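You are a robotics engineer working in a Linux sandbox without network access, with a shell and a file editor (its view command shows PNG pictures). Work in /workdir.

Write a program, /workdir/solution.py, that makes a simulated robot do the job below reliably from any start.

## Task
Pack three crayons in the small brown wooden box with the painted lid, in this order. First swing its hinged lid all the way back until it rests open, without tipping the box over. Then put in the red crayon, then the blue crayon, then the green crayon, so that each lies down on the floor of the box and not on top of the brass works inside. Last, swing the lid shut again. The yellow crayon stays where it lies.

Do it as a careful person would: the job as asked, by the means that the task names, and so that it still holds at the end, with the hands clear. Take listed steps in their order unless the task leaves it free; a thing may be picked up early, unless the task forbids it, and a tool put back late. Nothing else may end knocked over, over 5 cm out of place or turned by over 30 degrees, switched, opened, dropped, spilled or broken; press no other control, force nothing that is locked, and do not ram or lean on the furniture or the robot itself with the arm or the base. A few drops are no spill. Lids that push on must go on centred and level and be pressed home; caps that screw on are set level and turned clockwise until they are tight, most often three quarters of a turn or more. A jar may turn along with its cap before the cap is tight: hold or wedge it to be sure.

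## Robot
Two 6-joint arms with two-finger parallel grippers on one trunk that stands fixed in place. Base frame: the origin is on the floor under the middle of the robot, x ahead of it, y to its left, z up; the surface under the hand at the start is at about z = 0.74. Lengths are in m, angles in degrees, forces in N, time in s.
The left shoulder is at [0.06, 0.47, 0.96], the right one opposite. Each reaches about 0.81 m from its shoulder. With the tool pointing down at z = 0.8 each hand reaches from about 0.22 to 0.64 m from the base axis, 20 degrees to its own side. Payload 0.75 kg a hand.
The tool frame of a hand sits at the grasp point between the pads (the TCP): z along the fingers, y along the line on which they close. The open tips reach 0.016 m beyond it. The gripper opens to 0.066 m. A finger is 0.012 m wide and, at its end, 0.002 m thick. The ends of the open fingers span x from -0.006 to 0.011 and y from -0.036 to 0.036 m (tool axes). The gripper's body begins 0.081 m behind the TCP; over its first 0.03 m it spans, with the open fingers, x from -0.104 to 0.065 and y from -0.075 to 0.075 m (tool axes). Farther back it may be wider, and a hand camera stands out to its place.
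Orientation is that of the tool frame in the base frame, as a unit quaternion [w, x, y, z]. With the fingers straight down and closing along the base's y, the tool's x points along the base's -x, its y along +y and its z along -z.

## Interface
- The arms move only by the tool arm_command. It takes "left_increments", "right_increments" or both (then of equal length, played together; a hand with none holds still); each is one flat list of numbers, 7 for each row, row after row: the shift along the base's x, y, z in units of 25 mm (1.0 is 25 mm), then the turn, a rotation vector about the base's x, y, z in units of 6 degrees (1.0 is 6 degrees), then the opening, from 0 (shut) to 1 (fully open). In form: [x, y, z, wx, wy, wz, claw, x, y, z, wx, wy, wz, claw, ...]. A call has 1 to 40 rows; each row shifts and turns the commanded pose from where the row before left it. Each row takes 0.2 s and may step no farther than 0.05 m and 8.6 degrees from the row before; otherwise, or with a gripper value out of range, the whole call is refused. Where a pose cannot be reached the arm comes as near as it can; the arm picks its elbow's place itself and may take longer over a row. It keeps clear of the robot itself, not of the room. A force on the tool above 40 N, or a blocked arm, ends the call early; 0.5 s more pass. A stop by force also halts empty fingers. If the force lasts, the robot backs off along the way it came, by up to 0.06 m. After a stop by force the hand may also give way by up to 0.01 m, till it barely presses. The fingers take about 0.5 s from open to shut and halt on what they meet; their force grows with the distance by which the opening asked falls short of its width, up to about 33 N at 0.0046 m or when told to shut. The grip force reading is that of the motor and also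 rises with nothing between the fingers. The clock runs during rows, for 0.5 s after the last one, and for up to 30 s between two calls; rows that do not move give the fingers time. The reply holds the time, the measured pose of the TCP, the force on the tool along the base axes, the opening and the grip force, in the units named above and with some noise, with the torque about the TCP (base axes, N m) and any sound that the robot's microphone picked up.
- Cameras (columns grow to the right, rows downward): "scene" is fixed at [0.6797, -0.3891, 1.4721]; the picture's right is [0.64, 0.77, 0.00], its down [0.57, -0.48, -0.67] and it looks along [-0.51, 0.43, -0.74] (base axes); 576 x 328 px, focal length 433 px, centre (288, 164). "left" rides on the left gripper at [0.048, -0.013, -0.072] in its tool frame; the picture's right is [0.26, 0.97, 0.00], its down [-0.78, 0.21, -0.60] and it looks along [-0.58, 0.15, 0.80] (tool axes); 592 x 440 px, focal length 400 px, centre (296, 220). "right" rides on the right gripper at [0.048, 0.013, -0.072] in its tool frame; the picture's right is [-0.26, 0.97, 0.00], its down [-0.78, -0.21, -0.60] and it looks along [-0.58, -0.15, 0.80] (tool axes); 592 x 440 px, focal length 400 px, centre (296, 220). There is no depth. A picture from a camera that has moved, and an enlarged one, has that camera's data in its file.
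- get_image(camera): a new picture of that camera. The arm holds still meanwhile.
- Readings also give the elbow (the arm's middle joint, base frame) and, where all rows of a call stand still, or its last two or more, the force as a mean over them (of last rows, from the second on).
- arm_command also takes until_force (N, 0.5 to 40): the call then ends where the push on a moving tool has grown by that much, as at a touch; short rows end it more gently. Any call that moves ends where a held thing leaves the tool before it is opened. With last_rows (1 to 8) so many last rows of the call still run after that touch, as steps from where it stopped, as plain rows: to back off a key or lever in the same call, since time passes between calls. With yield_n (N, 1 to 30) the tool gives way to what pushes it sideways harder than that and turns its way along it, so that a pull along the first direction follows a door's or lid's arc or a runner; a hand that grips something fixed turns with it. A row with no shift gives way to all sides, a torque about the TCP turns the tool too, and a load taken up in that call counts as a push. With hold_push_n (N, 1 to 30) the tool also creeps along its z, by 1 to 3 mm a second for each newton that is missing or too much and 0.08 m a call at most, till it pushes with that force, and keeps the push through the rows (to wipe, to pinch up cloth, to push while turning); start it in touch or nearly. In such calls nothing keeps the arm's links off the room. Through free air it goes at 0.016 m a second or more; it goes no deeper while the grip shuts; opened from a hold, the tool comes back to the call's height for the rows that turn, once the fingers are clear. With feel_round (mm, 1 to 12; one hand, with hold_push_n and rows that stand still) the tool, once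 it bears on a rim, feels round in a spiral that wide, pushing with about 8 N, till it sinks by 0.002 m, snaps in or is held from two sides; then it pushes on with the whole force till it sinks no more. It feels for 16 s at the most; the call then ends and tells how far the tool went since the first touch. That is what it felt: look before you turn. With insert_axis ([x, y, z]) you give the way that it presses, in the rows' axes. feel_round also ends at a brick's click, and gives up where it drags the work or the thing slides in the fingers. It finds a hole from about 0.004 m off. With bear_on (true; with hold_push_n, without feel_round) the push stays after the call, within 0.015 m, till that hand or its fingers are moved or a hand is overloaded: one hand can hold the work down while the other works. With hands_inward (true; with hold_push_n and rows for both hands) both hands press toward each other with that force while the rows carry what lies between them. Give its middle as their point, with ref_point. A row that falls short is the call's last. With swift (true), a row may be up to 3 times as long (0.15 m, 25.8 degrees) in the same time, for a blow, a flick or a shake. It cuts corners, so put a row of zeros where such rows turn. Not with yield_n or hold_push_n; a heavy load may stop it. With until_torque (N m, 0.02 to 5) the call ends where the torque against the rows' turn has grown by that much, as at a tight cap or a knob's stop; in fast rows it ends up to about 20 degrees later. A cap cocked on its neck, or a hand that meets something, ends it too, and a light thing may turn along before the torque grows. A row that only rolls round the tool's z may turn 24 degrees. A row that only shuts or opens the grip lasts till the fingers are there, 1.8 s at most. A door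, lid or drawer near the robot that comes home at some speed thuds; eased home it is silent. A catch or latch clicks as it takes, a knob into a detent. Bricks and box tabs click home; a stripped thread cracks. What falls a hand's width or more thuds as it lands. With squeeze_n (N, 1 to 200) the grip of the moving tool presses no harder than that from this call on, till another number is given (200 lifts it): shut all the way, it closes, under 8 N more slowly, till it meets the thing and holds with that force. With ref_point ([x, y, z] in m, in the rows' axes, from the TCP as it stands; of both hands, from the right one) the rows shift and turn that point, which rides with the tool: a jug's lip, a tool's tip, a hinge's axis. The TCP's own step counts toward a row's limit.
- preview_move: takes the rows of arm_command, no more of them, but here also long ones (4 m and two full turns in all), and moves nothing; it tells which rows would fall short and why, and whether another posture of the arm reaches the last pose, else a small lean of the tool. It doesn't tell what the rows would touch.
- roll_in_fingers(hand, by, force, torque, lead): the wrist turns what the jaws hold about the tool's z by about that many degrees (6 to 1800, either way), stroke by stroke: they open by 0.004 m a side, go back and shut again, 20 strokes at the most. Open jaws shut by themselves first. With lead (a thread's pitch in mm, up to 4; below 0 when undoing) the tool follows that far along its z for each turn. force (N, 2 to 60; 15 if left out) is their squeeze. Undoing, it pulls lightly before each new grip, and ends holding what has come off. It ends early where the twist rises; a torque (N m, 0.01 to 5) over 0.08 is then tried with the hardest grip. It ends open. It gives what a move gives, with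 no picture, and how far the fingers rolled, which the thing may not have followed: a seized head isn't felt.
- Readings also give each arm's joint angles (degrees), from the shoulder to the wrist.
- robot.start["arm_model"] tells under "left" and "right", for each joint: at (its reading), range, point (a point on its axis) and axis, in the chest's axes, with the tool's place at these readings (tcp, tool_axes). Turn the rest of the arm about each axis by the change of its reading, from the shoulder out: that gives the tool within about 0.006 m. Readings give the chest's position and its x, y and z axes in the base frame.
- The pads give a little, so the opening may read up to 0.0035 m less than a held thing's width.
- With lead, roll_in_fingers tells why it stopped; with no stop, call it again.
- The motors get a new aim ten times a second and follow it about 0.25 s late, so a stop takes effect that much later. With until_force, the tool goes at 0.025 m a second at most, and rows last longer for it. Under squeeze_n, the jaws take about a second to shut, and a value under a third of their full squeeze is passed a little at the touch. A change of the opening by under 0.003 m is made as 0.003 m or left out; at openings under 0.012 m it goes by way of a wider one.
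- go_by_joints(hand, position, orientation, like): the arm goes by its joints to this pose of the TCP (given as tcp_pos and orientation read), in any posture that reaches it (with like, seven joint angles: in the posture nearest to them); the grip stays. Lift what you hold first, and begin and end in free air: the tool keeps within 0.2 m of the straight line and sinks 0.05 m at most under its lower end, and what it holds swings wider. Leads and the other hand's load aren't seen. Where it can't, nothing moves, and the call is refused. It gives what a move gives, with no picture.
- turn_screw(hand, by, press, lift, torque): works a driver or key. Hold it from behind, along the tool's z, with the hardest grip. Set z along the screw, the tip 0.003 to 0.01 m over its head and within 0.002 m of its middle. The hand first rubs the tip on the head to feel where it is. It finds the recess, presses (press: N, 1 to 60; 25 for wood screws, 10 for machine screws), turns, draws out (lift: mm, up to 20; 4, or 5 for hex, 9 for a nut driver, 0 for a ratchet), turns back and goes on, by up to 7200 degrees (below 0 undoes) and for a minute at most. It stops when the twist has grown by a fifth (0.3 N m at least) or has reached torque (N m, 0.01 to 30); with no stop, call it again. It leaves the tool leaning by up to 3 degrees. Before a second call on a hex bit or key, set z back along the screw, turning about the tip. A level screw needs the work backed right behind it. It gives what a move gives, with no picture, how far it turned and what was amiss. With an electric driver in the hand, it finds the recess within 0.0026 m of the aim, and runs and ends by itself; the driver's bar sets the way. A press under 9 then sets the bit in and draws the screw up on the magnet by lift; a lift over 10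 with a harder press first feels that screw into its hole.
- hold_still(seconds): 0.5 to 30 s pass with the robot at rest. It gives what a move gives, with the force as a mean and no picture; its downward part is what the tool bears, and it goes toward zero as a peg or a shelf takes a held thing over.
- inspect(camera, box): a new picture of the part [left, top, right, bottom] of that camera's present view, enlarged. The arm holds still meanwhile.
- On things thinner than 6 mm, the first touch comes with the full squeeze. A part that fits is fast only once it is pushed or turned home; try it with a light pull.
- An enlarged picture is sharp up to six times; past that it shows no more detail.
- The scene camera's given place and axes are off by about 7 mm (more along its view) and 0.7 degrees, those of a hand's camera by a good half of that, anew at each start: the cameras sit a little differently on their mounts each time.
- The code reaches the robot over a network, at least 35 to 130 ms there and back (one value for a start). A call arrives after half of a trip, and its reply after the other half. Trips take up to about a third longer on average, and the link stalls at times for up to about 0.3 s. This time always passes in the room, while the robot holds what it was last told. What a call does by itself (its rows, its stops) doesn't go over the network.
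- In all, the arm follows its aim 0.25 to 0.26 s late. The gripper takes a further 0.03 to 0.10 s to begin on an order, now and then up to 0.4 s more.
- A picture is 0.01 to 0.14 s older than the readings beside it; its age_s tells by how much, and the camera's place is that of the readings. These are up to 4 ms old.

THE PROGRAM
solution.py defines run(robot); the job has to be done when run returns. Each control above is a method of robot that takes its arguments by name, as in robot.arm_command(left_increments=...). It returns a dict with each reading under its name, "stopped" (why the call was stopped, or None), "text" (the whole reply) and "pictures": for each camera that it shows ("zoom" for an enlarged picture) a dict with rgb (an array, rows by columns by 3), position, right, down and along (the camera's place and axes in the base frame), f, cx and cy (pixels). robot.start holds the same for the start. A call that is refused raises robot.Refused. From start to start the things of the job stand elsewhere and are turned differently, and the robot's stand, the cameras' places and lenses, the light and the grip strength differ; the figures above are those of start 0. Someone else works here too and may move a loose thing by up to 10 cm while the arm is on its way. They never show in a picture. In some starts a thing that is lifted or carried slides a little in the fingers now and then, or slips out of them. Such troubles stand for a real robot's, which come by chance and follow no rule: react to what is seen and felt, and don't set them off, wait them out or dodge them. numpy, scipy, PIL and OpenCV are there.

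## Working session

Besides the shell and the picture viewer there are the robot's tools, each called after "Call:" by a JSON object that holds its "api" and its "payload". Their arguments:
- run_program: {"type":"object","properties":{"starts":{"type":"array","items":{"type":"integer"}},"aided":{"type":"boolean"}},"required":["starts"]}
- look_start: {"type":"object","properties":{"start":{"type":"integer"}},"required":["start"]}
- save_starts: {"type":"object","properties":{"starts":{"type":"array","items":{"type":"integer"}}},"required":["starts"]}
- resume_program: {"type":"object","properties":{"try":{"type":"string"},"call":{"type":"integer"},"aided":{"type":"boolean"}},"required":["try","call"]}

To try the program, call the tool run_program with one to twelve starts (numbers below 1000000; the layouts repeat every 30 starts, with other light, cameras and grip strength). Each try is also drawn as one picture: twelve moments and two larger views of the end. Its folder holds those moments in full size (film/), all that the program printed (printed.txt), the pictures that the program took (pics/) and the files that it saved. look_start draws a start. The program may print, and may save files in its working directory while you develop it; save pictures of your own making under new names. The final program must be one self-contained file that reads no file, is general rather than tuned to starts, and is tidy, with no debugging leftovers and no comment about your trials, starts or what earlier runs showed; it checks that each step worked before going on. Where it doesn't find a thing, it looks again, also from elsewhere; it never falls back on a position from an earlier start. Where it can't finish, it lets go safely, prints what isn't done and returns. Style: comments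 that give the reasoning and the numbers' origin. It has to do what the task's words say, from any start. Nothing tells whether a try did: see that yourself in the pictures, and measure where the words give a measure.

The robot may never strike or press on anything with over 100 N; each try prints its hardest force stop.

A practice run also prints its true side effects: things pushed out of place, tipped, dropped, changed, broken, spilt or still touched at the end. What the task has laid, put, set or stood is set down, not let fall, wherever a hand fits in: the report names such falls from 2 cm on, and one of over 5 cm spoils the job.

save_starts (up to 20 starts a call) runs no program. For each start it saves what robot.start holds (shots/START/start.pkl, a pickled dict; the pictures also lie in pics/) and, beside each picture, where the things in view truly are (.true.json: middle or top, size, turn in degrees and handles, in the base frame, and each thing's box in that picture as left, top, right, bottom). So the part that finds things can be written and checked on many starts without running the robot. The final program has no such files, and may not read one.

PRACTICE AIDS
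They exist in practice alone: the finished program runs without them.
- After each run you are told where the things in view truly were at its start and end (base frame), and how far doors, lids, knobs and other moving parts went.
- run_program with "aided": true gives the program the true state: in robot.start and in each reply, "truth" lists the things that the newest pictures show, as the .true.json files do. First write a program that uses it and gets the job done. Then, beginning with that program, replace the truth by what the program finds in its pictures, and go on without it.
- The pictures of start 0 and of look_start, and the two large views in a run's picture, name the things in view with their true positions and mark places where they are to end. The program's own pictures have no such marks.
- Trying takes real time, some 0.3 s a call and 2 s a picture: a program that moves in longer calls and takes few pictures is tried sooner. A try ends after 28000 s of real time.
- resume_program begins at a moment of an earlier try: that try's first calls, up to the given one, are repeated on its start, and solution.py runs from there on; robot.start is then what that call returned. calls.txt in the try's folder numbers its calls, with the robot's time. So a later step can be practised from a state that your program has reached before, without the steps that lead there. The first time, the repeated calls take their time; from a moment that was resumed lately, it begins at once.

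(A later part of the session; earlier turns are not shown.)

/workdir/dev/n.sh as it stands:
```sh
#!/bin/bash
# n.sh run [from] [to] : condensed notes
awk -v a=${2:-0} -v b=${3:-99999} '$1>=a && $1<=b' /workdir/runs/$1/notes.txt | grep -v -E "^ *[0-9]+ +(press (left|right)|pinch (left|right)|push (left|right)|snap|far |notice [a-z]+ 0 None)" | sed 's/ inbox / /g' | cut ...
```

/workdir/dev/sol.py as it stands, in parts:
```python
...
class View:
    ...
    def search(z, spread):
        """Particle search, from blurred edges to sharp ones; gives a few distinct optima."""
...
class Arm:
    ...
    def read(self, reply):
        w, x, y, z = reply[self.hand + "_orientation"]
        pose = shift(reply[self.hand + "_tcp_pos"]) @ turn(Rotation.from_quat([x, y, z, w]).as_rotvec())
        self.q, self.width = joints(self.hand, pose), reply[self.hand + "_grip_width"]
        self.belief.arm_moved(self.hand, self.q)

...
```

Call:
{"api": "run_program", "payload": {"starts": [10212,10181,10395,10426,10458,10489,10522,10553,10584,10616], "aided": true}}

```text
start 10212: the program ran to its end; ended at 596 s after 199 calls; force stops 0; side effects: none; picture: runs/046_start10212/film.png
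truly, at the start (base frame, m): music box lid middle [0.547, 0.028, 0.816], turned to -0.0 degrees (shut 0.0, open 100.0); wax crayon middle [0.221, -0.127, 0.745], turned -107.0 degrees; music box middle [0.546, 0.027, 0.775], turned 116.0 degrees; wax crayon middle [0.253, 0.315, 0.745], turned -94.0 degrees; wax crayon middle [0.286, 0.11, 0.745], turned 123.0 degrees; presser foot middle [0.521, -0.214, 0.858], slid to 0.0003 (shut 0.0, open 0.016); wax crayon middle [0.28, 0.27, 0.745], turned 90.0 degrees; music box crank middle [0.488, 0.106, 0.769], turned to -0.0 degrees (shut 0.0, open 360.0); wool ball middle [0.433, 0.274, 0.764], turned 91.0 degrees; wool ball middle [0.431, 0.368, 0.767], turned 90.0 degrees
truly, at the end (base frame, m): music box lid middle [0.541, 0.028, 0.816], turned to -0.0 degrees (shut 0.0, open 100.0); music box middle [0.54, 0.027, 0.775], turned 120.0 degrees; wax crayon middle [0.503, 0.011, 0.765], turned 32.0 degrees; bobbin winder middle [0.51, -0.49, 1.014], slid to 0.0 (shut 0.0, open 0.02); stitch dial middle [0.435, -0.515, 0.9], turned to 0.0 degrees (shut 0.0, open 180.0); sewing hand wheel middle [0.51, -0.583, 0.945], turned to 0.0 degrees (shut 0.0, open 360.0); sewing machine middle [0.503, -0.365, 0.876], turned -90.0 degrees; sewing machine switch middle [0.406, -0.515, 0.77], turned to -10.0 degrees (shut -10.0, open 10.0); wax crayon middle [0.28, 0.27, 0.745], turned 90.0 degrees; wool ball middle [0.433, 0.274, 0.764], turned 91.0 degrees; presser foot middle [0.521, -0.214, 0.858], slid to 0.0003 (shut 0.0, open 0.016); cotton reel middle [0.34, -0.65, 0.762], turned 90.0 degrees; cotton reel middle [0.39, -0.65, 0.762], turned 90.0 degrees; cotton reel middle [0.44, -0.65, 0.762], turned 90.0 degrees
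truly, parts that move: music box lid turns from 0 (shut) to 100 (open) degrees: -0 at the start, -0 to 100 on the way, -0 at the end; presser foot slides from 0 (shut) to 16 (open) mm: 0.3 at the start, 0.3 to 0.3 on the way, 0.3 at the end; music box crank turns from 0 (shut) to 360 (open) degrees: -0 at the start, -0 to -0 on the way, -0 at the end; winder cone turns from 0 (shut) to 360 (open) degrees: 0 at the start, 0 to 0 on the way, 0 at the end; lantern switch turns from -10 (shut) to 10 (open) degrees: -10 at the start, -10 to -10 on the way, -10 at the end; bobbin winder slides from 0 (shut) to 20 (open) mm: 0 at the start, 0 to 0 on the way, 0 at the end; stitch dial turns from 0 (shut) to 180 (open) degrees: 0 at the start, 0 to 0 on the way, 0 at the end; wool winder crank turns from 0 (shut) to 360 (open) degrees: 0 at the start, 0 to 0 on the way, 0 at the end
calls 200 cpu 154

start 10181: the program ran to its end; ended at 543 s after 194 calls; force stops 2, the hardest at 40 N; side effects: none; picture: runs/046_start10181/film.png
truly, at the start (base frame, m): music box lid middle [0.493, 0.111, 0.816], turned to -0.0 degrees (shut 0.0, open 100.0); wax crayon middle [0.341, -0.172, 0.745], turned 160.0 degrees; music box middle [0.494, 0.112, 0.775], turned -25.0 degrees; wax crayon middle [0.288, 0.188, 0.745], turned 8.0 degrees; wax crayon middle [0.3, -0.005, 0.745], turned -92.0 degrees; wax crayon middle [0.38, 0.27, 0.745], turned 90.0 degrees; wool ball middle [0.533, 0.274, 0.764], turned 91.0 degrees; sewing run button middle [0.555, -0.26, 0.93], slid to -0.0 (shut 0.0, open 0.003); wool ball middle [0.532, 0.368, 0.767], turned 90.0 degrees; music box crank middle [0.589, 0.088, 0.769], turned to -0.0 degrees (shut 0.0, open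 360.0); winder cone middle [0.68, 0.35, 0.825], turned to 0.0 degrees (shut 0.0, open 360.0); wool winder crank middle [0.628, 0.405, 0.795], turned to 0.0 degrees (shut 0.0, open 360.0); presser foot middle [0.621, -0.214, 0.858], slid to 0.0003 (shut 0.0, open 0.016); wool winder middle [0.68, 0.295, 0.765], turned -90.0 degrees
truly, at the end (base frame, m): music box lid middle [0.495, 0.112, 0.816], turned to -0.0 degrees (shut 0.0, open 100.0); wax crayon middle [0.435, 0.139, 0.765], turned 155.0 degrees; music box middle [0.496, 0.113, 0.775], turned -25.0 degrees; wax crayon middle [0.471, 0.079, 0.765], turned 65.0 degrees; stitch dial middle [0.535, -0.515, 0.9], turned to 0.0 degrees (shut 0.0, open 180.0); sewing hand wheel middle [0.61, -0.584, 0.945], turned to 0.0 degrees (shut 0.0, open 360.0); sewing machine middle [0.602, -0.365, 0.876], turned -90.0 degrees; wax crayon middle [0.38, 0.27, 0.745], turned 90.0 degrees; sewing machine switch middle [0.506, -0.515, 0.77], turned to -10.0 degrees (shut -10.0, open 10.0); wool ball middle [0.532, 0.368, 0.767], turned 90.0 degrees; cotton reel middle [0.44, -0.65, 0.762], turned 90.0 degrees; wool ball middle [0.533, 0.274, 0.764], turned 91.0 degrees; presser foot middle [0.621, -0.214, 0.858], slid to 0.0003 (shut 0.0, open 0.016); cotton reel middle [0.49, -0.65, 0.762], turned 90.0 degrees
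truly, parts that move: music box lid turns from 0 (shut) to 100 (open) degrees: -0 at the start, -0 to 100 on the way, -0 at the end; sewing run button slides from 0 (shut) to 3 (open) mm: -0 at the start, -0 to -0 on the way, -0 at the end; music box crank turns from 0 (shut) to 360 (open) degrees: -0 at the start, -0 to -0 on the way, -0 at the end; winder cone turns from 0 (shut) to 360 (open) degrees: 0 at the start, 0 to 0 on the way, 0 at the end; wool winder crank turns from 0 (shut) to 360 (open) degrees: 0 at the start, 0 to 0 on the way, 0 at the end; presser foot slides from 0 (shut) to 16 (open) mm: 0.3 at the start, 0.3 to 0.3 on the way, 0.3 at the end; stitch dial turns from 0 (shut) to 180 (open) degrees: 0 at the start, 0 to 0 on the way, 0 at the end; sewing hand wheel turns from 0 (shut) to 360 (open) degrees: 0 at the start, 0 to 0 on the way, 0 at the end
calls 195 cpu 121

start 10395: the program ran to its end; ended at 643 s after 204 calls; force stops 0; side effects: none; picture: runs/046_start10395/film.png
truly, at the start (base frame, m): music box lid middle [0.584, -0.001, 0.816], turned to -0.0 degrees (shut 0.0, open 100.0); wax crayon middle [0.358, -0.025, 0.745], turned 92.0 degrees; music box middle [0.584, -0.002, 0.775], turned -173.0 degrees; wax crayon middle [0.271, 0.145, 0.745], turned -170.0 degrees; wax crayon middle [0.368, 0.055, 0.745], turned 167.0 degrees; sewing run button middle [0.505, -0.21, 0.93], slid to -0.0 (shut 0.0, open 0.003); wax crayon middle [0.33, 0.32, 0.745], turned 90.0 degrees; wool ball middle [0.483, 0.324, 0.764], turned 91.0 degrees; music box crank middle [0.491, -0.032, 0.769], turned to -0.0 degrees (shut 0.0, open 360.0); presser foot middle [0.571, -0.164, 0.858], slid to 0.0003 (shut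 0.0, open 0.016); wool ball middle [0.482, 0.418, 0.767], turned 90.0 degrees; winder cone middle [0.63, 0.4, 0.825], turned to 0.0 degrees (shut 0.0, open 360.0); wool winder middle [0.63, 0.345, 0.765], turned -90.0 degrees; wool winder crank middle [0.578, 0.455, 0.795], turned to 0.0 degrees (shut 0.0, open 360.0); sewing machine middle [0.552, -0.315, 0.876], turned -90.0 degrees
truly, at the end (base frame, m): music box lid middle [0.582, -0.005, 0.816], turned to -0.0 degrees (shut 0.0, open 100.0); wax crayon middle [0.516, -0.016, 0.765], turned 10.0 degrees; music box middle [0.582, -0.007, 0.775], turned -170.0 degrees; wax crayon middle [0.582, -0.049, 0.765], turned 99.0 degrees; wax crayon middle [0.574, 0.034, 0.765], turned 100.0 degrees; stitch dial middle [0.485, -0.465, 0.9], turned to 0.0 degrees (shut 0.0, open 180.0); bobbin winder middle [0.56, -0.44, 1.014], slid to 0.0 (shut 0.0, open 0.02); sewing hand wheel middle [0.56, -0.534, 0.945], turned to 0.0 degrees (shut 0.0, open 360.0); sewing machine middle [0.552, -0.315, 0.876], turned -90.0 degrees; sewing machine switch middle [0.456, -0.465, 0.77], turned to -10.0 degrees (shut -10.0, open 10.0); wax crayon middle [0.33, 0.32, 0.745], turned 90.0 degrees; cotton reel middle [0.39, -0.6, 0.762], turned 90.0 degrees; wool ball middle [0.482, 0.418, 0.767], turned 90.0 degrees; cotton reel middle [0.44, -0.6, 0.762], turned 90.0 degrees; wool ball middle [0.483, 0.324, 0.764], turned 91.0 degrees; cotton patch middle [0.37, 0.6, 0.74], its own corners [[0.27, 0.7, 0.74], [0.27, 0.5, 0.74], [0.47, 0.5, 0.74], [0.47, 0.7, 0.74]], 100% lying open
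truly, parts that move: music box lid turns from 0 (shut) to 100 (open) degrees: -0 at the start, -0 to 100 on the way, -0 at the end; sewing run button slides from 0 (shut) to 3 (open) mm: -0 at the start, -0 to -0 on the way, -0 at the end; music box crank turns from 0 (shut) to 360 (open) degrees: -0 at the start, -0 to -0 on the way, -0 at the end; presser foot slides from 0 (shut) to 16 (open) mm: 0.3 at the start, 0.3 to 0.3 on the way, 0.3 at the end; winder cone turns from 0 (shut) to 360 (open) degrees: 0 at the start, 0 to 0 on the way, 0 at the end; wool winder crank turns from 0 (shut) to 360 (open) degrees: 0 at the start, 0 to 0 on the way, 0 at the end; stitch dial turns from 0 (shut) to 180 (open) degrees: 0 at the start, 0 to 0 on the way, 0 at the end; bobbin winder slides from 0 (shut) to 20 (open) mm: 0 at the start, 0 to 0 on the way, 0 at the end
calls 205 cpu 151

start 10426: the program ran to its end; ended at 688 s after 226 calls; force stops 0; side effects: none; picture: runs/046_start10426/film.png
truly, at the start (base frame, m): music box lid middle [0.572, -0.006, 0.816], turned to -0.0 degrees (shut 0.0, open 100.0); wax crayon middle [0.316, -0.194, 0.745], turned -86.0 degrees; music box middle [0.572, -0.005, 0.775], turned -7.0 degrees; wax crayon middle [0.291, 0.237, 0.745], turned 29.0 degrees; wax crayon middle [0.34, -0.001, 0.745], turned 35.0 degrees; sewing run button middle [0.505, -0.21, 0.93], slid to -0.0 (shut 0.0, open 0.003); presser foot middle [0.571, -0.164, 0.858], slid to 0.0003 (shut 0.0, open 0.016); sewing machine middle [0.553, -0.315, 0.876], turned -90.0 degrees; bobbin winder middle [0.56, -0.44, 1.014], slid to 0.0 (shut 0.0, open 0.02); stitch dial middle [0.485, -0.465, 0.9], turned to 0.0 degrees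 (shut 0.0, open 180.0); sewing machine switch middle [0.456, -0.465, 0.77], turned to -10.0 degrees (shut -10.0, open 10.0); wax crayon middle [0.33, 0.32, 0.745], turned 90.0 degrees; wool ball middle [0.483, 0.324, 0.764], turned 91.0 degrees; music box crank middle [0.67, 0.001, 0.769], turned to -0.0 degrees (shut 0.0, open 360.0)
truly, at the end (base frame, m): music box lid middle [0.566, -0.015, 0.816], turned to -0.0 degrees (shut 0.0, open 100.0); music box middle [0.566, -0.014, 0.775], turned -5.0 degrees; stitch dial middle [0.485, -0.465, 0.9], turned to 0.0 degrees (shut 0.0, open 180.0); bobbin winder middle [0.56, -0.44, 1.014], slid to 0.0 (shut 0.0, open 0.02); sewing hand wheel middle [0.56, -0.533, 0.945], turned to 0.0 degrees (shut 0.0, open 360.0); sewing run button middle [0.505, -0.21, 0.93], slid to -0.0 (shut 0.0, open 0.003); sewing machine middle [0.553, -0.315, 0.876], turned -90.0 degrees; wax crayon middle [0.33, 0.32, 0.745], turned 90.0 degrees; sewing machine switch middle [0.456, -0.465, 0.77], turned to -10.0 degrees (shut -10.0, open 10.0); cotton reel middle [0.39, -0.6, 0.762], turned 90.0 degrees; sewing needle bar middle [0.554, -0.205, 0.875], slid to 0.0004 (shut 0.0, open 0.022); cotton reel middle [0.44, -0.6, 0.762], turned 90.0 degrees; cotton reel middle [0.49, -0.6, 0.762], turned 90.0 degrees; presser foot middle [0.571, -0.164, 0.858], slid to 0.0003 (shut 0.0, open 0.016); cotton reel middle [0.54, -0.6, 0.762], turned 90.0 degrees
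truly, parts that move: music box lid turns from 0 (shut) to 100 (open) degrees: -0 at the start, -0 to 100 on the way, -0 at the end; sewing run button slides from 0 (shut) to 3 (open) mm: -0 at the start, -0 to -0 on the way, -0 at the end; presser foot slides from 0 (shut) to 16 (open) mm: 0.3 at the start, 0.3 to 0.3 on the way, 0.3 at the end; bobbin winder slides from 0 (shut) to 20 (open) mm: 0 at the start, 0 to 0 on the way, 0 at the end; stitch dial turns from 0 (shut) to 180 (open) degrees: 0 at the start, 0 to 0 on the way, 0 at the end; sewing machine switch turns from -10 (shut) to 10 (open) degrees: -10 at the start, -10 to -10 on the way, -10 at the end; music box crank turns from 0 (shut) to 360 (open) degrees: -0 at the start, -0 to 0.1 on the way, 0.1 at the end; winder cone turns from 0 (shut) to 360 (open) degrees: 0 at the start, 0 to 0 on the way, 0 at the end
Setback: stopped in row 40 (right hand): the held thing left the tool; the commanded pose is now the measured one
calls 227 cpu 187

start 10458: the program ran to its end; ended at 534 s after 189 calls; force stops 0; side effects: none; picture: runs/046_start10458/film.png
truly, at the start (base frame, m): music box lid middle [0.428, -0.063, 0.816], turned to -0.0 degrees (shut 0.0, open 100.0); wax crayon middle [0.288, -0.198, 0.745], turned -145.0 degrees; music box middle [0.429, -0.064, 0.775], turned -116.0 degrees; wax crayon middle [0.301, 0.113, 0.745], turned -82.0 degrees; wax crayon middle [0.289, 0.036, 0.745], turned 140.0 degrees; sewing run button middle [0.455, -0.36, 0.93], slid to -0.0 (shut 0.0, open 0.003); presser foot middle [0.521, -0.314, 0.858], slid to 0.0003 (shut 0.0, open 0.016); wool ball middle [0.433, 0.174, 0.764], turned 91.0 degrees; wax crayon middle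 [0.28, 0.17, 0.745], turned 90.0 degrees; music box crank middle [0.403, -0.158, 0.769], turned to -0.0 degrees (shut 0.0, open 360.0); wool ball middle [0.432, 0.268, 0.767], turned 90.0 degrees; winder cone middle [0.58, 0.25, 0.825], turned to 0.0 degrees (shut 0.0, open 360.0); wool winder crank middle [0.528, 0.305, 0.795], turned to 0.0 degrees (shut 0.0, open 360.0); sewing machine middle [0.502, -0.465, 0.876], turned -90.0 degrees; wool winder middle [0.58, 0.195, 0.765], turned -90.0 degrees; bobbin winder middle [0.51, -0.59, 1.014], slid to 0.0 (shut 0.0, open 0.02)
truly, at the end (base frame, m): music box lid middle [0.427, -0.062, 0.816], turned to -0.0 degrees (shut 0.0, open 100.0); wax crayon middle [0.398, -0.122, 0.765], turned 64.0 degrees; music box middle [0.428, -0.063, 0.775], turned -116.0 degrees; wax crayon middle [0.392, -0.044, 0.765], turned -27.0 degrees; wax crayon middle [0.464, -0.083, 0.765], turned 155.0 degrees; sewing run button middle [0.455, -0.36, 0.93], slid to -0.0 (shut 0.0, open 0.003); bobbin winder middle [0.51, -0.59, 1.014], slid to 0.0 (shut 0.0, open 0.02); sewing needle bar middle [0.504, -0.355, 0.875], slid to 0.0004 (shut 0.0, open 0.022); stitch dial middle [0.435, -0.615, 0.9], turned to 0.0 degrees (shut 0.0, open 180.0); sewing machine middle [0.502, -0.465, 0.876], turned -90.0 degrees; presser foot middle [0.521, -0.314, 0.858], slid to 0.0003 (shut 0.0, open 0.016); sewing hand wheel middle [0.51, -0.684, 0.945], turned to 0.0 degrees (shut 0.0, open 360.0); wool ball middle [0.432, 0.268, 0.767], turned 90.0 degrees; sewing machine switch middle [0.406, -0.615, 0.77], turned to -10.0 degrees (shut -10.0, open 10.0); wool winder crank middle [0.528, 0.305, 0.795], turned to 0.0 degrees (shut 0.0, open 360.0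); winder cone middle [0.58, 0.25, 0.825], turned to 0.0 degrees (shut 0.0, open 360.0)
truly, parts that move: music box lid turns from 0 (shut) to 100 (open) degrees: -0 at the start, -0 to 100 on the way, -0 at the end; sewing run button slides from 0 (shut) to 3 (open) mm: -0 at the start, -0 to -0 on the way, -0 at the end; presser foot slides from 0 (shut) to 16 (open) mm: 0.3 at the start, 0.3 to 0.3 on the way, 0.3 at the end; music box crank turns from 0 (shut) to 360 (open) degrees: -0 at the start, -0 to -0 on the way, -0 at the end; winder cone turns from 0 (shut) to 360 (open) degrees: 0 at the start, 0 to 0 on the way, 0 at the end; wool winder crank turns from 0 (shut) to 360 (open) degrees: 0 at the start, 0 to 0 on the way, 0 at the end; bobbin winder slides from 0 (shut) to 20 (open) mm: 0 at the start, 0 to 0 on the way, 0 at the end; lantern switch turns from -10 (shut) to 10 (open) degrees: -10 at the start, -10 to -10 on the way, -10 at the end
Setback: the green crayon has slid in the fingers
calls 190 cpu 138

start 10489: the program ran to its end; ended at 743 s after 247 calls; force stops 0; side effects: none; picture: runs/046_start10489/film.png
truly, at the start (base frame, m): music box lid middle [0.499, -0.003, 0.816], turned to -0.0 degrees (shut 0.0, open 100.0); wax crayon middle [0.245, -0.131, 0.745], turned 147.0 degrees; music box middle [0.5, -0.004, 0.775], turned -147.0 degrees; wax crayon middle [0.228, 0.11, 0.745], turned -179.0 degrees; wax crayon middle [0.288, 0.063, 0.745], turned -178.0 degrees; wax crayon middle [0.33, 0.22, 0.745], turned 90.0 degrees; wool ball middle [0.483, 0.224, 0.764], turned 91.0 degrees; sewing run button middle [0.505, -0.31, 0.93], slid to -0.0 (shut 0.0, open 0.003); music box crank middle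 [0.429, -0.072, 0.769], turned to -0.0 degrees (shut 0.0, open 360.0); wool ball middle [0.482, 0.318, 0.767], turned 90.0 degrees; winder cone middle [0.63, 0.3, 0.825], turned to 0.0 degrees (shut 0.0, open 360.0); wool winder crank middle [0.578, 0.355, 0.795], turned to 0.0 degrees (shut 0.0, open 360.0); presser foot middle [0.571, -0.264, 0.858], slid to 0.0003 (shut 0.0, open 0.016); wool winder middle [0.63, 0.245, 0.765], turned -90.0 degrees
truly, at the end (base frame, m): music box lid middle [0.495, 0.0, 0.816], turned to -0.0 degrees (shut 0.0, open 100.0); wax crayon middle [0.438, -0.034, 0.765], turned 32.0 degrees; music box middle [0.495, -0.001, 0.775], turned -148.0 degrees; wax crayon middle [0.51, -0.04, 0.765], turned 121.0 degrees; wax crayon middle [0.468, 0.03, 0.765], turned 50.0 degrees; bobbin winder middle [0.56, -0.54, 1.014], slid to 0.0 (shut 0.0, open 0.02); stitch dial middle [0.485, -0.565, 0.9], turned to 0.0 degrees (shut 0.0, open 180.0); sewing machine middle [0.552, -0.415, 0.876], turned -90.0 degrees; cotton patch middle [0.37, 0.5, 0.74], its own corners [[0.27, 0.6, 0.74], [0.27, 0.4, 0.74], [0.47, 0.4, 0.74], [0.47, 0.6, 0.74]], 100% lying open; sewing hand wheel middle [0.56, -0.634, 0.945], turned to 0.0 degrees (shut 0.0, open 360.0); sewing machine switch middle [0.456, -0.565, 0.77], turned to -10.0 degrees (shut -10.0, open 10.0); wool ball middle [0.482, 0.318, 0.767], turned 90.0 degrees; presser foot middle [0.571, -0.264, 0.858], slid to 0.0003 (shut 0.0, open 0.016); wax crayon middle [0.33, 0.22, 0.745], turned 90.0 degrees; wool winder crank middle [0.578, 0.355, 0.795], turned to 0.0 degrees (shut 0.0, open 360.0); wool ball middle [0.483, 0.224, 0.764], turned 91.0 degrees
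truly, parts that move: music box lid turns from 0 (shut) to 100 (open) degrees: -0 at the start, -0 to 100 on the way, -0 at the end; sewing run button slides from 0 (shut) to 3 (open) mm: -0 at the start, -0 to -0 on the way, -0 at the end; music box crank turns from 0 (shut) to 360 (open) degrees: -0 at the start, -0 to -0 on the way, -0 at the end; winder cone turns from 0 (shut) to 360 (open) degrees: 0 at the start, 0 to 0 on the way, 0 at the end; wool winder crank turns from 0 (shut) to 360 (open) degrees: 0 at the start, 0 to 0 on the way, 0 at the end; presser foot slides from 0 (shut) to 16 (open) mm: 0.3 at the start, 0.3 to 0.3 on the way, 0.3 at the end; lantern crank turns from 0 (shut) to 360 (open) degrees: -0 at the start, -0 to -0 on the way, -0 at the end; bobbin winder slides from 0 (shut) to 20 (open) mm: 0 at the start, 0 to 0 on the way, 0 at the end
calls 248 cpu 168

start 10522: the program ran to its end; ended at 560 s after 187 calls; force stops 0; side effects: none; picture: runs/046_start10522/film.png
truly, at the start (base frame, m): music box lid middle [0.428, 0.103, 0.816], turned to -0.0 degrees (shut 0.0, open 100.0); wax crayon middle [0.333, -0.116, 0.745], turned -38.0 degrees; music box middle [0.429, 0.103, 0.775], turned -102.0 degrees; wax crayon middle [0.301, 0.149, 0.745], turned 22.0 degrees; wax crayon middle [0.341, -0.033, 0.745], turned -68.0 degrees; sewing run button middle [0.505, -0.21, 0.93], slid to -0.0 (shut 0.0, open 0.003); music box crank middle [0.426, 0.005, 0.769], turned to -0.0 degrees (shut 0.0, open 360.0); presser foot middle [0.571, -0.164, 0.858], slid to 0.0003 (shut 0.0, open 0.016); wax crayon middle [0.33, 0.32, 0.745], turned 90.0 degrees; wool ball middle [0.483, 0.324, 0.764], turned 91.0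 degrees; sewing machine middle [0.552, -0.315, 0.876], turned -90.0 degrees; wool ball middle [0.482, 0.418, 0.767], turned 90.0 degrees; winder cone middle [0.63, 0.4, 0.825], turned to 0.0 degrees (shut 0.0, open 360.0); wool winder crank middle [0.578, 0.455, 0.795], turned to 0.0 degrees (shut 0.0, open 360.0)
truly, at the end (base frame, m): music box lid middle [0.429, 0.101, 0.816], turned to -0.0 degrees (shut 0.0, open 100.0); music box middle [0.43, 0.101, 0.775], turned -101.0 degrees; wax crayon middle [0.468, 0.092, 0.765], turned 171.0 degrees; wax crayon middle [0.391, 0.115, 0.765], turned 168.0 degrees; stitch dial middle [0.485, -0.465, 0.9], turned to 0.0 degrees (shut 0.0, open 180.0); bobbin winder middle [0.56, -0.44, 1.014], slid to 0.0 (shut 0.0, open 0.02); sewing hand wheel middle [0.56, -0.534, 0.945], turned to 0.0 degrees (shut 0.0, open 360.0); sewing run button middle [0.505, -0.21, 0.93], slid to -0.0 (shut 0.0, open 0.003); sewing machine middle [0.552, -0.315, 0.876], turned -90.0 degrees; sewing machine switch middle [0.456, -0.465, 0.77], turned to -10.0 degrees (shut -10.0, open 10.0); wax crayon middle [0.33, 0.32, 0.745], turned 90.0 degrees; wool ball middle [0.482, 0.418, 0.767], turned 90.0 degrees; wool ball middle [0.483, 0.324, 0.764], turned 91.0 degrees; cotton reel middle [0.39, -0.6, 0.762], turned 90.0 degrees; cotton reel middle [0.44, -0.6, 0.762], turned 90.0 degrees; cotton patch middle [0.37, 0.6, 0.74], its own corners [[0.27, 0.7, 0.74], [0.27, 0.5, 0.74], [0.47, 0.5, 0.74], [0.47, 0.7, 0.74]], 100% lying open
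truly, parts that move: music box lid turns from 0 (shut) to 100 (open) degrees: -0 at the start, -0 to 100 on the way, -0 at the end; sewing run button slides from 0 (shut) to 3 (open) mm: -0 at the start, -0 to -0 on the way, -0 at the end; music box crank turns from 0 (shut) to 360 (open) degrees: -0 at the start, -0 to -0 on the way, -0 at the end; presser foot slides from 0 (shut) to 16 (open) mm: 0.3 at the start, 0.3 to 0.3 on the way, 0.3 at the end; winder cone turns from 0 (shut) to 360 (open) degrees: 0 at the start, 0 to 0 on the way, 0 at the end; wool winder crank turns from 0 (shut) to 360 (open) degrees: 0 at the start, 0 to 0 on the way, 0 at the end; sewing machine switch turns from -10 (shut) to 10 (open) degrees: -10 at the start, -10 to -10 on the way, -10 at the end; stitch dial turns from 0 (shut) to 180 (open) degrees: 0 at the start, 0 to 0 on the way, 0 at the end
calls 188 cpu 138

start 10553: the program ran to its end; ended at 622 s after 212 calls; force stops 0; side effects: none; picture: runs/046_start10553/film.png
truly, at the start (base frame, m): music box lid middle [0.552, 0.008, 0.816], turned to -0.0 degrees (shut 0.0, open 100.0); wax crayon middle [0.316, -0.111, 0.745], turned -56.0 degrees; music box middle [0.551, 0.009, 0.775], turned 38.0 degrees; wax crayon middle [0.42, 0.154, 0.745], turned -48.0 degrees; wax crayon middle [0.298, 0.124, 0.745], turned 50.0 degrees; sewing run button middle [0.555, -0.26, 0.93], slid to -0.0 (shut 0.0, open 0.003); sewing needle bar middle [0.604, -0.255, 0.875], slid to 0.0004 (shut 0.0, open 0.022); presser foot middle [0.621, -0.214, 0.858], slid to 0.0003 (shut 0.0, open 0.016); wax crayon middle [0.38, 0.27, 0.745], turned 90.0 degrees; wool ball middle [0.533, 0.274, 0.764], turned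 91.0 degrees; sewing machine middle [0.603, -0.365, 0.876], turned -90.0 degrees; music box crank middle [0.616, 0.083, 0.769], turned to -0.0 degrees (shut 0.0, open 360.0)
truly, at the end (base frame, m): music box lid middle [0.535, 0.013, 0.816], turned to -0.0 degrees (shut 0.0, open 100.0); wax crayon middle [0.475, -0.014, 0.765], turned -157.0 degrees; music box middle [0.535, 0.014, 0.775], turned 23.0 degrees; wax crayon middle [0.556, -0.022, 0.765], turned 114.0 degrees; wax crayon middle [0.513, 0.05, 0.765], turned 114.0 degrees; stitch dial middle [0.535, -0.515, 0.9], turned to 0.0 degrees (shut 0.0, open 180.0); bobbin winder middle [0.61, -0.49, 1.014], slid to 0.0 (shut 0.0, open 0.02); sewing hand wheel middle [0.61, -0.583, 0.945], turned to 0.0 degrees (shut 0.0, open 360.0); wax crayon middle [0.38, 0.27, 0.745], turned 90.0 degrees; sewing machine middle [0.603, -0.365, 0.876], turned -90.0 degrees; sewing machine switch middle [0.506, -0.515, 0.77], turned to -10.0 degrees (shut -10.0, open 10.0); sewing needle bar middle [0.604, -0.255, 0.875], slid to 0.0004 (shut 0.0, open 0.022); cotton reel middle [0.44, -0.65, 0.762], turned 90.0 degrees; presser foot middle [0.621, -0.214, 0.858], slid to 0.0003 (shut 0.0, open 0.016)
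truly, parts that move: music box lid turns from 0 (shut) to 100 (open) degrees: -0 at the start, -0 to 100 on the way, -0 at the end; sewing run button slides from 0 (shut) to 3 (open) mm: -0 at the start, -0 to -0 on the way, -0 at the end; sewing needle bar slides from 0 (shut) to 22 (open) mm: 0.4 at the start, 0.4 to 0.4 on the way, 0.4 at the end; presser foot slides from 0 (shut) to 16 (open) mm: 0.3 at the start, 0.3 to 0.3 on the way, 0.3 at the end; music box crank turns from 0 (shut) to 360 (open) degrees: -0 at the start, -0.1 to -0 on the way, -0.1 at the end; wool winder crank turns from 0 (shut) to 360 (open) degrees: 0 at the start, 0 to 0 on the way, 0 at the end; bobbin winder slides from 0 (shut) to 20 (open) mm: 0 at the start, 0 to 0 on the way, 0 at the end; stitch dial turns from 0 (shut) to 180 (open) degrees: 0 at the start, 0 to 0 on the way, 0 at the end
Setback: stopped in row 26 (right hand): the held thing left the tool; the commanded pose is now the measured one
calls 213 cpu 153

start 10584: the program ran to its end; ended at 671 s after 223 calls; force stops 0; side effects: none; picture: runs/046_start10584/film.png
truly, at the start (base frame, m): music box lid middle [0.496, 0.048, 0.816], turned to -0.0 degrees (shut 0.0, open 100.0); wax crayon middle [0.302, -0.24, 0.745], turned 53.0 degrees; music box middle [0.497, 0.047, 0.775], turned -139.0 degrees; wax crayon middle [0.34, 0.246, 0.745], turned 109.0 degrees; wax crayon middle [0.311, 0.111, 0.745], turned 175.0 degrees; sewing run button middle [0.505, -0.21, 0.93], slid to -0.0 (shut 0.0, open 0.003); music box crank middle [0.436, -0.029, 0.769], turned to -0.0 degrees (shut 0.0, open 360.0); presser foot middle [0.571, -0.164, 0.858], slid to 0.0003 (shut 0.0, open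 0.016); sewing machine middle [0.552, -0.315, 0.876], turned -90.0 degrees; wax crayon middle [0.33, 0.32, 0.745], turned 90.0 degrees; wool ball middle [0.483, 0.324, 0.764], turned 91.0 degrees; bobbin winder middle [0.56, -0.44, 1.014], slid to 0.0 (shut 0.0, open 0.02); stitch dial middle [0.485, -0.465, 0.9], turned to 0.0 degrees (shut 0.0, open 180.0); wool ball middle [0.482, 0.418, 0.767], turned 90.0 degrees
truly, at the end (base frame, m): music box lid middle [0.498, 0.045, 0.816], turned to -0.0 degrees (shut 0.0, open 100.0); wax crayon middle [0.548, 0.089, 0.765], turned 41.0 degrees; music box middle [0.499, 0.044, 0.775], turned -139.0 degrees; wax crayon middle [0.527, 0.015, 0.765], turned 132.0 degrees; wax crayon middle [0.469, 0.072, 0.765], turned 131.0 degrees; stitch dial middle [0.485, -0.465, 0.9], turned to 0.0 degrees (shut 0.0, open 180.0); bobbin winder middle [0.56, -0.44, 1.014], slid to 0.0 (shut 0.0, open 0.02); sewing hand wheel middle [0.56, -0.534, 0.945], turned to 0.0 degrees (shut 0.0, open 360.0); sewing run button middle [0.505, -0.21, 0.93], slid to -0.0 (shut 0.0, open 0.003); sewing machine middle [0.552, -0.315, 0.876], turned -90.0 degrees; sewing machine switch middle [0.456, -0.465, 0.77], turned to -10.0 degrees (shut -10.0, open 10.0); wax crayon middle [0.33, 0.32, 0.745], turned 90.0 degrees; wool ball middle [0.482, 0.418, 0.767], turned 90.0 degrees; cotton reel middle [0.39, -0.6, 0.762], turned 90.0 degrees; wool ball middle [0.483, 0.324, 0.764], turned 91.0 degrees; cotton reel middle [0.44, -0.6, 0.762], turned 90.0 degrees
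truly, parts that move: music box lid turns from 0 (shut) to 100 (open) degrees: -0 at the start, -0 to 100 on the way, -0 at the end; sewing run button slides from 0 (shut) to 3 (open) mm: -0 at the start, -0 to -0 on the way, -0 at the end; music box crank turns from 0 (shut) to 360 (open) degrees: -0 at the start, -0 to -0 on the way, -0 at the end; presser foot slides from 0 (shut) to 16 (open) mm: 0.3 at the start, 0.3 to 0.3 on the way, 0.3 at the end; bobbin winder slides from 0 (shut) to 20 (open) mm: 0 at the start, 0 to 0 on the way, 0 at the end; stitch dial turns from 0 (shut) to 180 (open) degrees: 0 at the start, 0 to 0 on the way, 0 at the end; wool winder crank turns from 0 (shut) to 360 (open) degrees: 0 at the start, 0 to 0 on the way, 0 at the end; winder cone turns from 0 (shut) to 360 (open) degrees: 0 at the start, 0 to 0 on the way, 0 at the end
calls 224 cpu 180

start 10616: the program ran to its end; ended at 599 s after 196 calls; force stops 0; side effects: none; picture: runs/046_start10616/film.png
truly, at the start (base frame, m): music box lid middle [0.484, 0.105, 0.816], turned to -0.0 degrees (shut 0.0, open 100.0); wax crayon middle [0.305, -0.182, 0.745], turned -125.0 degrees; music box middle [0.483, 0.106, 0.775], turned 42.0 degrees; wax crayon middle [0.216, 0.323, 0.745], turned -66.0 degrees; wax crayon middle [0.221, 0.193, 0.745], turned 132.0 degrees; sewing run button middle [0.455, -0.16, 0.93], slid to -0.0 (shut 0.0, open 0.003); presser foot middle [0.521, -0.114, 0.858], slid to 0.0003 (shut 0.0, open 0.016); sewing machine middle [0.503, -0.265, 0.876], turned -90.0 degrees; wool ball middle [0.433, 0.374, 0.764], turned 91.0 degrees; winder cone middle [0.58, 0.45, 0.825], turned to 0.0 degrees (shut 0.0, open 360.0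); wool ball middle [0.431, 0.468, 0.767], turned 90.0 degrees; bobbin winder middle [0.51, -0.39, 1.014], slid to 0.0 (shut 0.0, open 0.02); wool winder crank middle [0.528, 0.505, 0.795], turned to 0.0 degrees (shut 0.0, open 360.0); wax crayon middle [0.28, 0.37, 0.745], turned 90.0 degrees; wool winder middle [0.58, 0.395, 0.765], turned -90.0 degrees; music box crank middle [0.542, 0.184, 0.769], turned to -0.0 degrees (shut 0.0, open 360.0)
truly, at the end (base frame, m): music box lid middle [0.482, 0.106, 0.816], turned to -0.0 degrees (shut 0.0, open 100.0); wax crayon middle [0.432, 0.063, 0.765], turned -139.0 degrees; music box middle [0.481, 0.107, 0.775], turned 41.0 degrees; wax crayon middle [0.452, 0.136, 0.765], turned 130.0 degrees; wax crayon middle [0.508, 0.076, 0.765], turned 131.0 degrees; bobbin winder middle [0.51, -0.39, 1.014], slid to 0.0 (shut 0.0, open 0.02); stitch dial middle [0.435, -0.415, 0.9], turned to 0.0 degrees (shut 0.0, open 180.0); sewing hand wheel middle [0.51, -0.483, 0.945], turned to 0.0 degrees (shut 0.0, open 360.0); sewing machine switch middle [0.406, -0.415, 0.77], turned to -10.0 degrees (shut -10.0, open 10.0); sewing machine middle [0.503, -0.265, 0.876], turned -90.0 degrees; wax crayon middle [0.28, 0.37, 0.745], turned 90.0 degrees; cotton reel middle [0.34, -0.55, 0.762], turned 90.0 degrees; wool ball middle [0.433, 0.374, 0.764], turned 91.0 degrees; cotton reel middle [0.39, -0.55, 0.762], turned 90.0 degrees; cotton reel middle [0.44, -0.55, 0.762], turned 90.0 degrees; sewing needle bar middle [0.504, -0.155, 0.875], slid to 0.0004 (shut 0.0, open 0.022)
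truly, parts that move: music box lid turns from 0 (shut) to 100 (open) degrees: -0 at the start, -0 to 100 on the way, -0 at the end; sewing run button slides from 0 (shut) to 3 (open) mm: -0 at the start, -0 to -0 on the way, -0 at the end; presser foot slides from 0 (shut) to 16 (open) mm: 0.3 at the start, 0.3 to 0.3 on the way, 0.3 at the end; winder cone turns from 0 (shut) to 360 (open) degrees: 0 at the start, 0 to 0 on the way, 0 at the end; bobbin winder slides from 0 (shut) to 20 (open) mm: 0 at the start, 0 to 0 on the way, 0 at the end; wool winder crank turns from 0 (shut) to 360 (open) degrees: 0 at the start, 0 to 0 on the way, 0 at the end; music box crank turns from 0 (shut) to 360 (open) degrees: -0 at the start, -0 to -0 on the way, -0 at the end; sewing machine switch turns from -10 (shut) to 10 (open) degrees: -10 at the start, -10 to -10 on the way, -10 at the end
calls 197 cpu 165
```

```bash
cd /workdir; cat > dev/z.sh <<'E'
#!/bin/bash
cd /workdir; for r in runs/$1_*; do echo "${r:14} $(for c in red blue green; do grep "in box $c" $r/notes.txt | tail -1 | sed 's/.*true inbox//' | tr '\n' ' '; done)"; done
E
chmod +x dev/z.sh; dev/z.sh 046; W=150 dev/n.sh 046_start10489 165 | grep -v -E "track|notice|tip" | head -40; W=150 dev/n.sh 046_start10426 | grep -v -E "track|notice|tip" | grep -B4 -A6 "left the tool"
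```

```text
10181  [-66 -2 25] z [20 31]  [-4 41 25] z [20 31]  [-8 -42 25] z [20 31] 
10212  [67 -2 25] z [20 31]  [5 40 25] z [20 31]  [-8 -42 25] z [20 31] 
10395  [66 -1 25] z [20 31]  [7 41 25] z [20 31]  [1 -41 25] z [20 31] 
10426  [-67 -2 25] z [20 31]  [-5 -41 25] z [20 31]  [-4 40 25] z [20 31] 
10458  [67 -2 25] z [20 31]  [-1 -41 25] z [20 31]  [2 41 25] z [20 31] 
10489  [67 -2 25] z [20 31]  [9 41 25] z [20 31]  [6 -41 25] z [20 30] 
10522  [67 -2 25] z [20 31]  [2 39 25] z [20 31]  [-6 -41 25] z [20 31] 
10553  [-66 -2 25] z [20 31]  [5 -41 25] z [20 31]  [-6 42 25] z [20 31] 
10584  [-67 -2 25] z [20 31]  [-2 40 25] z [20 31]  [5 -40 25] z [20 31] 
10616  [-67 -2 25] z [20 31]  [-4 40 25] z [20 31]  [0 -41 25] z [20 31] 
165   in -0.0025 miss [4.1 0.3 8.4] 0.7 F [-4.6 10.3 8.2]
166   in -0.005 miss [1.9 -0.7 7.3] 1.0 F [-9.5 17.3 6.8]
166 inserted box [501 -5 -147] lid 100.6 /[100] err [-3.6 6.4] 1.2 [9.9 -44.3 64.4 0.6 47.2] err [7 2.1 -1.6] yaw 7 dip 47/40 true [14 -40 66] z [33 1
175 in box green 1 [6.7 -40.2 35.8 -0.2 1.2] err [2.8 1.2 -1.2] yaw -0 dip 1/44 true [6 -39 37] z [30 45]
177 in box green 1 [7 -40.1 37.2 0.1 -0.8] err [2 0.7 0.2] yaw 0 dip -1/44 true [6 -39 37] z [30 45]
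193 in box green 1 [7 -39.8 38.4 0.2 -2.3] err [1.5 0.7 1.4] yaw 0 dip -2/47 true [6 -39 37] z [30 45]
195 in box green 1 [7 -39.9 37.3 0.2 -0.5] err [1.9 0.9 0.3] yaw 0 dip -1/47 true [6 -39 37] z [30 45]
210 in box green 1 [6.8 -40 38.1 -0 -2.1] err [1.3 1.1 1.1] yaw -0 dip -2/57 true [6 -39 37] z [30 44]
212 in box green 1 [6.8 -40 37.3 -0 0.1] err [1.6 1.4 0.3] yaw -0 dip 0/57 true [6 -39 37] z [30 44]
227 in box green 1 [7.4 -40.8 24.8 0.4 0] err [2.2 1.5 -0.2] yaw 171 dip 0/90 true [6 -41 25] z [20 30]
227 ## Done: pack the green crayon
227 plan lid False right 0.366 101 0
232 plan lid False right 0.0614 100 0
240 pushed miss [1.7 0.2 3.7] 0.3 F [0.8 -0.6 8]
246 ## Done: shut the lid
  9 plan lid True right 2.17 7.16e-10 55
 13 machine[0.561 -0.329 0.12] true [0.553, -0.315, 0.876] 0.0
 13 plan lid True right 1.43 -0.00344 55
 22 tab width 0.0385 miss [-0.6 -1.6 -0.2] 0.5 F [10.5 7.2 0.3]
 23 ## Setback: stopped in row 40 (right hand): the held thing left the tool; the commanded pose is now the measured one
 31 machine[0.56 -0.326 0.12] true [0.553, -0.315, 0.876] 0.0
 31 plan lid False right 0.106 64.9 100
 39 pushed miss [2.6 -0.9 0.1] 0.4 F [0.9 -1.1 3.5]
 45 machine[0.559 -0.322 0.12] true [0.553, -0.315, 0.876] 0.0
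 45 ## Done: open the lid
 47 on table red 0.926 [-237 -198 5 9.3 -0] err [-0.9 -5.4 0] yaw 0 dip -0/0
```

```bash
cd /workdir; W=190 dev/n.sh 046_start10489 148 166 | grep -v -E "notice|tip"; W=190 dev/n.sh 043_start9615 148 166 | grep -v -E "notice|tip|track"; grep -h "  in -0.00" runs/04[0356]*/notes.txt | wc -l; grep -h "  in 0 " runs/04[0356]*/notes.txt | wc -l
```

```text
148 on table green 0.951 [138 -172 5 58.5 0] err [2.9 1 0] yaw -0 dip 0/0
148 direct green 0.929 left front [-0.73 -0.885 -35] -0.79
151 hover 1 [138 -172 5 58.7 0] err [3.5 0.8 0] yaw -0 dip 0/0
153 down miss [0.6 -2.4 -0.1] 0.8 F [-3 4.5 5.3]
154 grip 0.0096 miss [0.2 -2.7 -0.1] 0.9 F [2.4 -3.9 -0.3]
155 entry 0.911 [-0.427 46.9 7.84 47.5]
157 track scene 1 1.02 box [502 -5 -147] lid 100.6 /[100] err [-2.4 1.2] 0.1
159 track scene 1 0.913 box [502 -5 -147] lid 100.6 /[100] err [-2.5 1.2] 0.1
160 hold [0 -0.1 1 0 -2] [-7.4 -29 134 0.8 48.6] err [3.1 0.7 -0.5] yaw 6 dip 49/48 true [-7 -29 134] z [96 171]
160 track left 1 0 box [502 -5 -147] lid 100.6 /[100] err [-2.5 1.2] 0.1
162 hold [-0.1 -0 0.5 0.1 -0.5] [1.9 -35.6 88.3 -0 47.5] err [3.7 1.1 -0.7] yaw 6 dip 48/47 true [3 -35 89] z [52 125]
162 track left 1 0.5 box [501 -5 -147] lid 100.6 /[100] err [-2.3 1] 0.2
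164   in 0 miss [5.2 0.8 10.5] 1.0 F [-7.6 15.2 8.5]
165   in -0.0025 miss [4.1 0.3 8.4] 0.7 F [-4.6 10.3 8.2]
166   in -0.005 miss [1.9 -0.7 7.3] 1.0 F [-9.5 17.3 6.8]
166 inserted box [501 -5 -147] lid 100.6 /[100] err [-3.6 6.4] 1.2 [9.9 -44.3 64.4 0.6 47.2] err [7 2.1 -1.6] yaw 7 dip 47/40 true [14 -40 66] z [33 100] miss [1.9 -0.7 7.3] 1.0 F [-9.5 17.3
148 hover 1 [202 -96.1 5 67.2 0] err [16 0.5 0] yaw -1 dip 0/0
150 down miss [-0 -0.2 -1.8] 0.2 F [-0.7 -0.1 7.6]
151 grip 0.0093 miss [0.1 -0.6 -2] 0.2 F [0.3 -0.6 0]
152 entry 1.15 [-0.145 50 6.88 53.7]
157 hold [0.3 0 0.1 0 -0.8] [-1.3 -29.7 133 -0.1 50.7] err [16.3 -3 -0.1] yaw 4 dip 51/50 true [-1 -29 133] z [95 171]
159 hold [0.2 -0.1 -0.6 -0 1.5] [8.9 -34.9 100 0.4 48.8] err [14.3 -3.5 -0.5] yaw 5 dip 49/50 true [8 -35 101] z [63 139]
163   in 0 miss [5 0.9 12.3] 1.0 F [-3.8 9.1 10.7]
164   in -0.0025 miss [2.4 -1.1 10.8] 1.0 F [-5.5 10.3 11]
165   in -0.005 miss [3.1 -0.8 9.7] 0.9 F [3.2 -2.9 9.4]
165 inserted box [598 -9 -171] lid 100.7 /[100] err [-15.7 8.2] 0.1 [14.8 -44.9 68.2 0.6 50.6] err [16.1 -2.6 -1.8] yaw 5 dip 51/47 true [15 -42 70] z [33 107] miss [3.1 -0.8 9.7] 0.9 F [3.2
9
132
```

```bash
cd /workdir/dev; cat > t_front.py <<'E'
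import glob,re
rows=[]
for r in sorted(glob.glob('/workdir/runs/0[34]*')):
    if int(r[14:17])<33: continue
    try: L=open(r+'/notes.txt').read().split('\n')
    except: continue
    slot=None
    for i,l in enumerate(L):
        w=l.split()
        if len(w)<2: continue
        if w[1]=='direct': slot=w[5]; hand=w[4]; groll=float(w[-1])
        if w[1]=='entry': e=[float(x.strip('[]')) for x in w[2:]]; ins=[]
        if w[1]=='in' and w[2]!='box': ins.append(float(re.search(r'miss \[(.*?)\]',l).group(1).split()[2]))
        if w[1]=='inserted' and slot=='front':
            nb=[x for x in L[i:] if 'in box' in x]
            rows.append((e[3]*(1 if e[1]>0 else -1),r[14:],hand,e[0],e[2],groll,ins,nb[0].split('true inbox')[-1][:30] if nb else ''))
for x in sorted(rows):
    if abs(x[0])>1.5 or len(x[6])>1 or x[6][0]>3.5: print(*x)
print(len(rows))
E
python t_front.py
```

```text
-8.79 033_start15 left 1.12 50.0 -3.89 []  [11 -39 37] z [30 45]
-7.84 046_start10489 left 0.911 46.9 -0.79 [10.5, 8.4, 7.3]  [6 -39 37] z [30 45]
-6.98 046_start10395 left 1.15 50.0 0.76 [0.1]  [1 -41 25] z [20 31]
-6.88 043_start9615 left 1.15 50.0 0.252 [12.3, 10.8, 9.7]  [6 -40 37] z [30 45]
-6.48 040_start2835 left 0.961 50.0 -3.27 [11.1, 9.6, 8.6]  [9 -39 37] z [30 45]
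-5.47 039_start2835 left 0.85 49.1 5.85 [13.0, 4.9]  [24 -41 25] z [20 30]
-5.35 041_start4340 right 0.621 45.7 -13.1 [15.9, 1.4]  [3 -41 25] z [20 31]
-5.09 033_start20 right 0.612 45.1 -11.5 []  [-3 -42 25] z [20 30]
-2.35 046_start10584 left 0.447 45.1 -0.523 [0.2]  [5 -40 25] z [20 31]
-1.59 045_start10088 left 0.455 45.1 -0.757 [0.0]  [4 -42 25] z [20 31]Traceback (most recent call last):
  File "/workdir/dev/t_front.py", line 18, in <module>
    if abs(x[0])>1.5 or len(x[6])>1 or x[6][0]>3.5: print(*x)
                                       ~~~~^^^
IndexError: list index out of range
```

```bash
cd /workdir/dev; sed -i 's/x\[6\]\[0\]>3.5/sum(x[6])>3.5/' t_front.py; python t_front.py | tail -n +10; sed -i "s/slot=='front'/slot==__import__('sys').argv[1]/" t_front.py; python t_front.py far; python t_front.py crank
```

```text
-1.59 045_start10088 left 0.455 45.1 -0.757 [0.0]  [4 -42 25] z [20 31]
0.596 039_start2233 right 0.37 45.7 0.396 [4.6]  [1 -42 25] z [20 31]
0.725 040_start2534 right 0.356 44.6 -0.0507 [7.3, 7.4, 6.9]  [7 -41 25] z [20 31]
1.53 043_start8552 left 0.553 46.5 1.25 [1.8]  [-6 -42 25] z [20 31]
1.74 034_start26 right 0.534 44.9 -2.02 [5.0]  [-3 -41 25] z [20 31]
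1.8 041_start5544 right 0.625 50.0 0.51 [5.3]  [-17 -41 25] z [20 31]
1.86 045_start10307 right 0.491 46.4 -1.86 [2.9]  [3 -42 25] z [20 31]
2.15 046_start10522 right 0.489 46.1 0.587 [1.0]  [-6 -41 25] z [20 31]
2.66 039_start3437 right 0.61 44.9 -4.77 [1.6]  [-4 -41 25] z [20 31]
3.5 045_start10274 right 0.57 43.7 -0.0402 [3.7]  [10 -41 25] z [20 31]
5.28 046_start10616 left 0.575 43.4 -2.51 [-0.6]  [0 -41 25] z [20 31]
5.54 040_start6146 left 0.637 44.6 -0.0118 [1.8]  [3 -42 25] z [20 31]
6.81 039_start126 left 0.98 48.9 -3.26 [-1.6]  [-7 -41 25] z [20 31]
6.83 043_start7738 left 1.2 43.4 -0.0172 [2.0]  [-9 -41 25] z [20 31]
8.06 034_start28 left 1.51 46.8 1.23 [5.0]  [-5 -42 25] z [20 31]
73
-19.0 046_start10616 right 3.23 43.6 -1.43 [2.8]  [-67 -2 42] z [20 64]
-14.2 040_start6146 left 2.9 36.5 -7.87 [3.4]  [-67 -3 42] z [20 64]
-10.4 039_start3437 right 1.61 41.5 0.385 [9.8, 7.6, 7.1]  [-63 6 50] z [20 79]
-8.87 039_start2534 right 1.11 44.1 0.462 [1.9]  [-67 -2 42] z [20 64]
-8.32 040_start5243 right 0.819 44.1 -15.3 [2.6]  [-67 -3 42] z [20 63]
-3.61 046_start10553 right 0.552 45.4 -4.52 [2.3]  [-67 -1 42] z [20 64]
-3.48 046_start10426 right 0.56 44.7 -0.389 [-0.4]  [-67 -3 42] z [20 64]
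-3.1 040_start1330 right 0.518 40.6 18.1 [1.1]  [-67 -3 42] z [20 64]
-2.99 045_start10150 right 0.526 42.3 3.2 [0.8]  [-66 -2 42] z [20 64]
-2.11 040_start5544 left 0.684 50.0 -1.02 [4.2]  [-66 -2 42] z [20 64]
-1.94 045_start10181 right 0.85 49.7 0.137 [4.0]  [-67 2 43] z [20 67]
1.72 045_start10274 right 0.621 42.3 -0.0987 [0.3]  [-67 -2 42] z [20 64]
2.2 043_start9833 right 0.484 45.5 -4.21 [1.1]  [-67 -3 42] z [20 64]
2.21 046_start10181 right 0.857 49.8 0.497 [0.0]  [-66 -3 42] z [20 64]
3.35 039_start3136 right 0.612 44.6 -0.336 [0.1]  [-67 -3 42] z [20 64]
11.2 045_start10307 right 1.46 42.1 2.05 [2.4]  [-67 -2 42] z [20 64]
13.7 043_start8763 left 1.72 41.9 -1.73 [2.3]  [-64 -3 44] z [20 67]
14.8 034_start26 left 3.02 37.2 -7.16 [3.5]  [-67 -2 42] z [20 64]
43
-10.1 045_start10119 right 1.19 48.4 -1.08 [0.6]  [66 -2 42] z [20 64]
-8.0 040_start4641 left 0.897 45.9 -3.32 [1.8]  [67 -4 42] z [20 63]
-5.36 045_start10341 left 0.547 43.3 0.43 [5.4]  [67 -2 42] z [20 64]
-5.27 040_start5845 left 0.6 44.8 0.0666 [1.5]  [67 -3 42] z [20 64]
-4.74 045_start10375 left 0.608 46.3 -0.28 [1.4]  [67 -2 42] z [20 64]
-4.66 033_start21 left 0.575 45.8 -4.22 []  [66 -2 42] z [20 64]
-1.98 043_start9615 left 0.381 45.0 5.51 [0.0]  [66 -2 42] z [20 64]
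-0.677 041_start4039 left 0.406 45.7 -0.785 [4.8]  [66 1 43] z [20 65]
2.85 046_start10522 right 0.614 46.6 -0.0566 [0.6]  [67 -2 42] z [20 64]
5.08 041_start5845 left 0.744 45.2 -6.24 [2.7]  [66 -2 42] z [20 64]
6.03 034_start25 left 0.644 43.7 0.0149 [1.0]  [67 -3 42] z [20 64]
8.49 039_start1029 left 1.86 50.0 -0.0876 [3.7]  [67 2 43] z [20 66]
13.8 039_start1932 left 1.72 40.9 -0.227 [2.5]  [68 -3 42] z [20 64]
14.5 046_start10212 left 1.93 42.6 -0.223 [0.6]  [66 -2 42] z [20 64]
27
```

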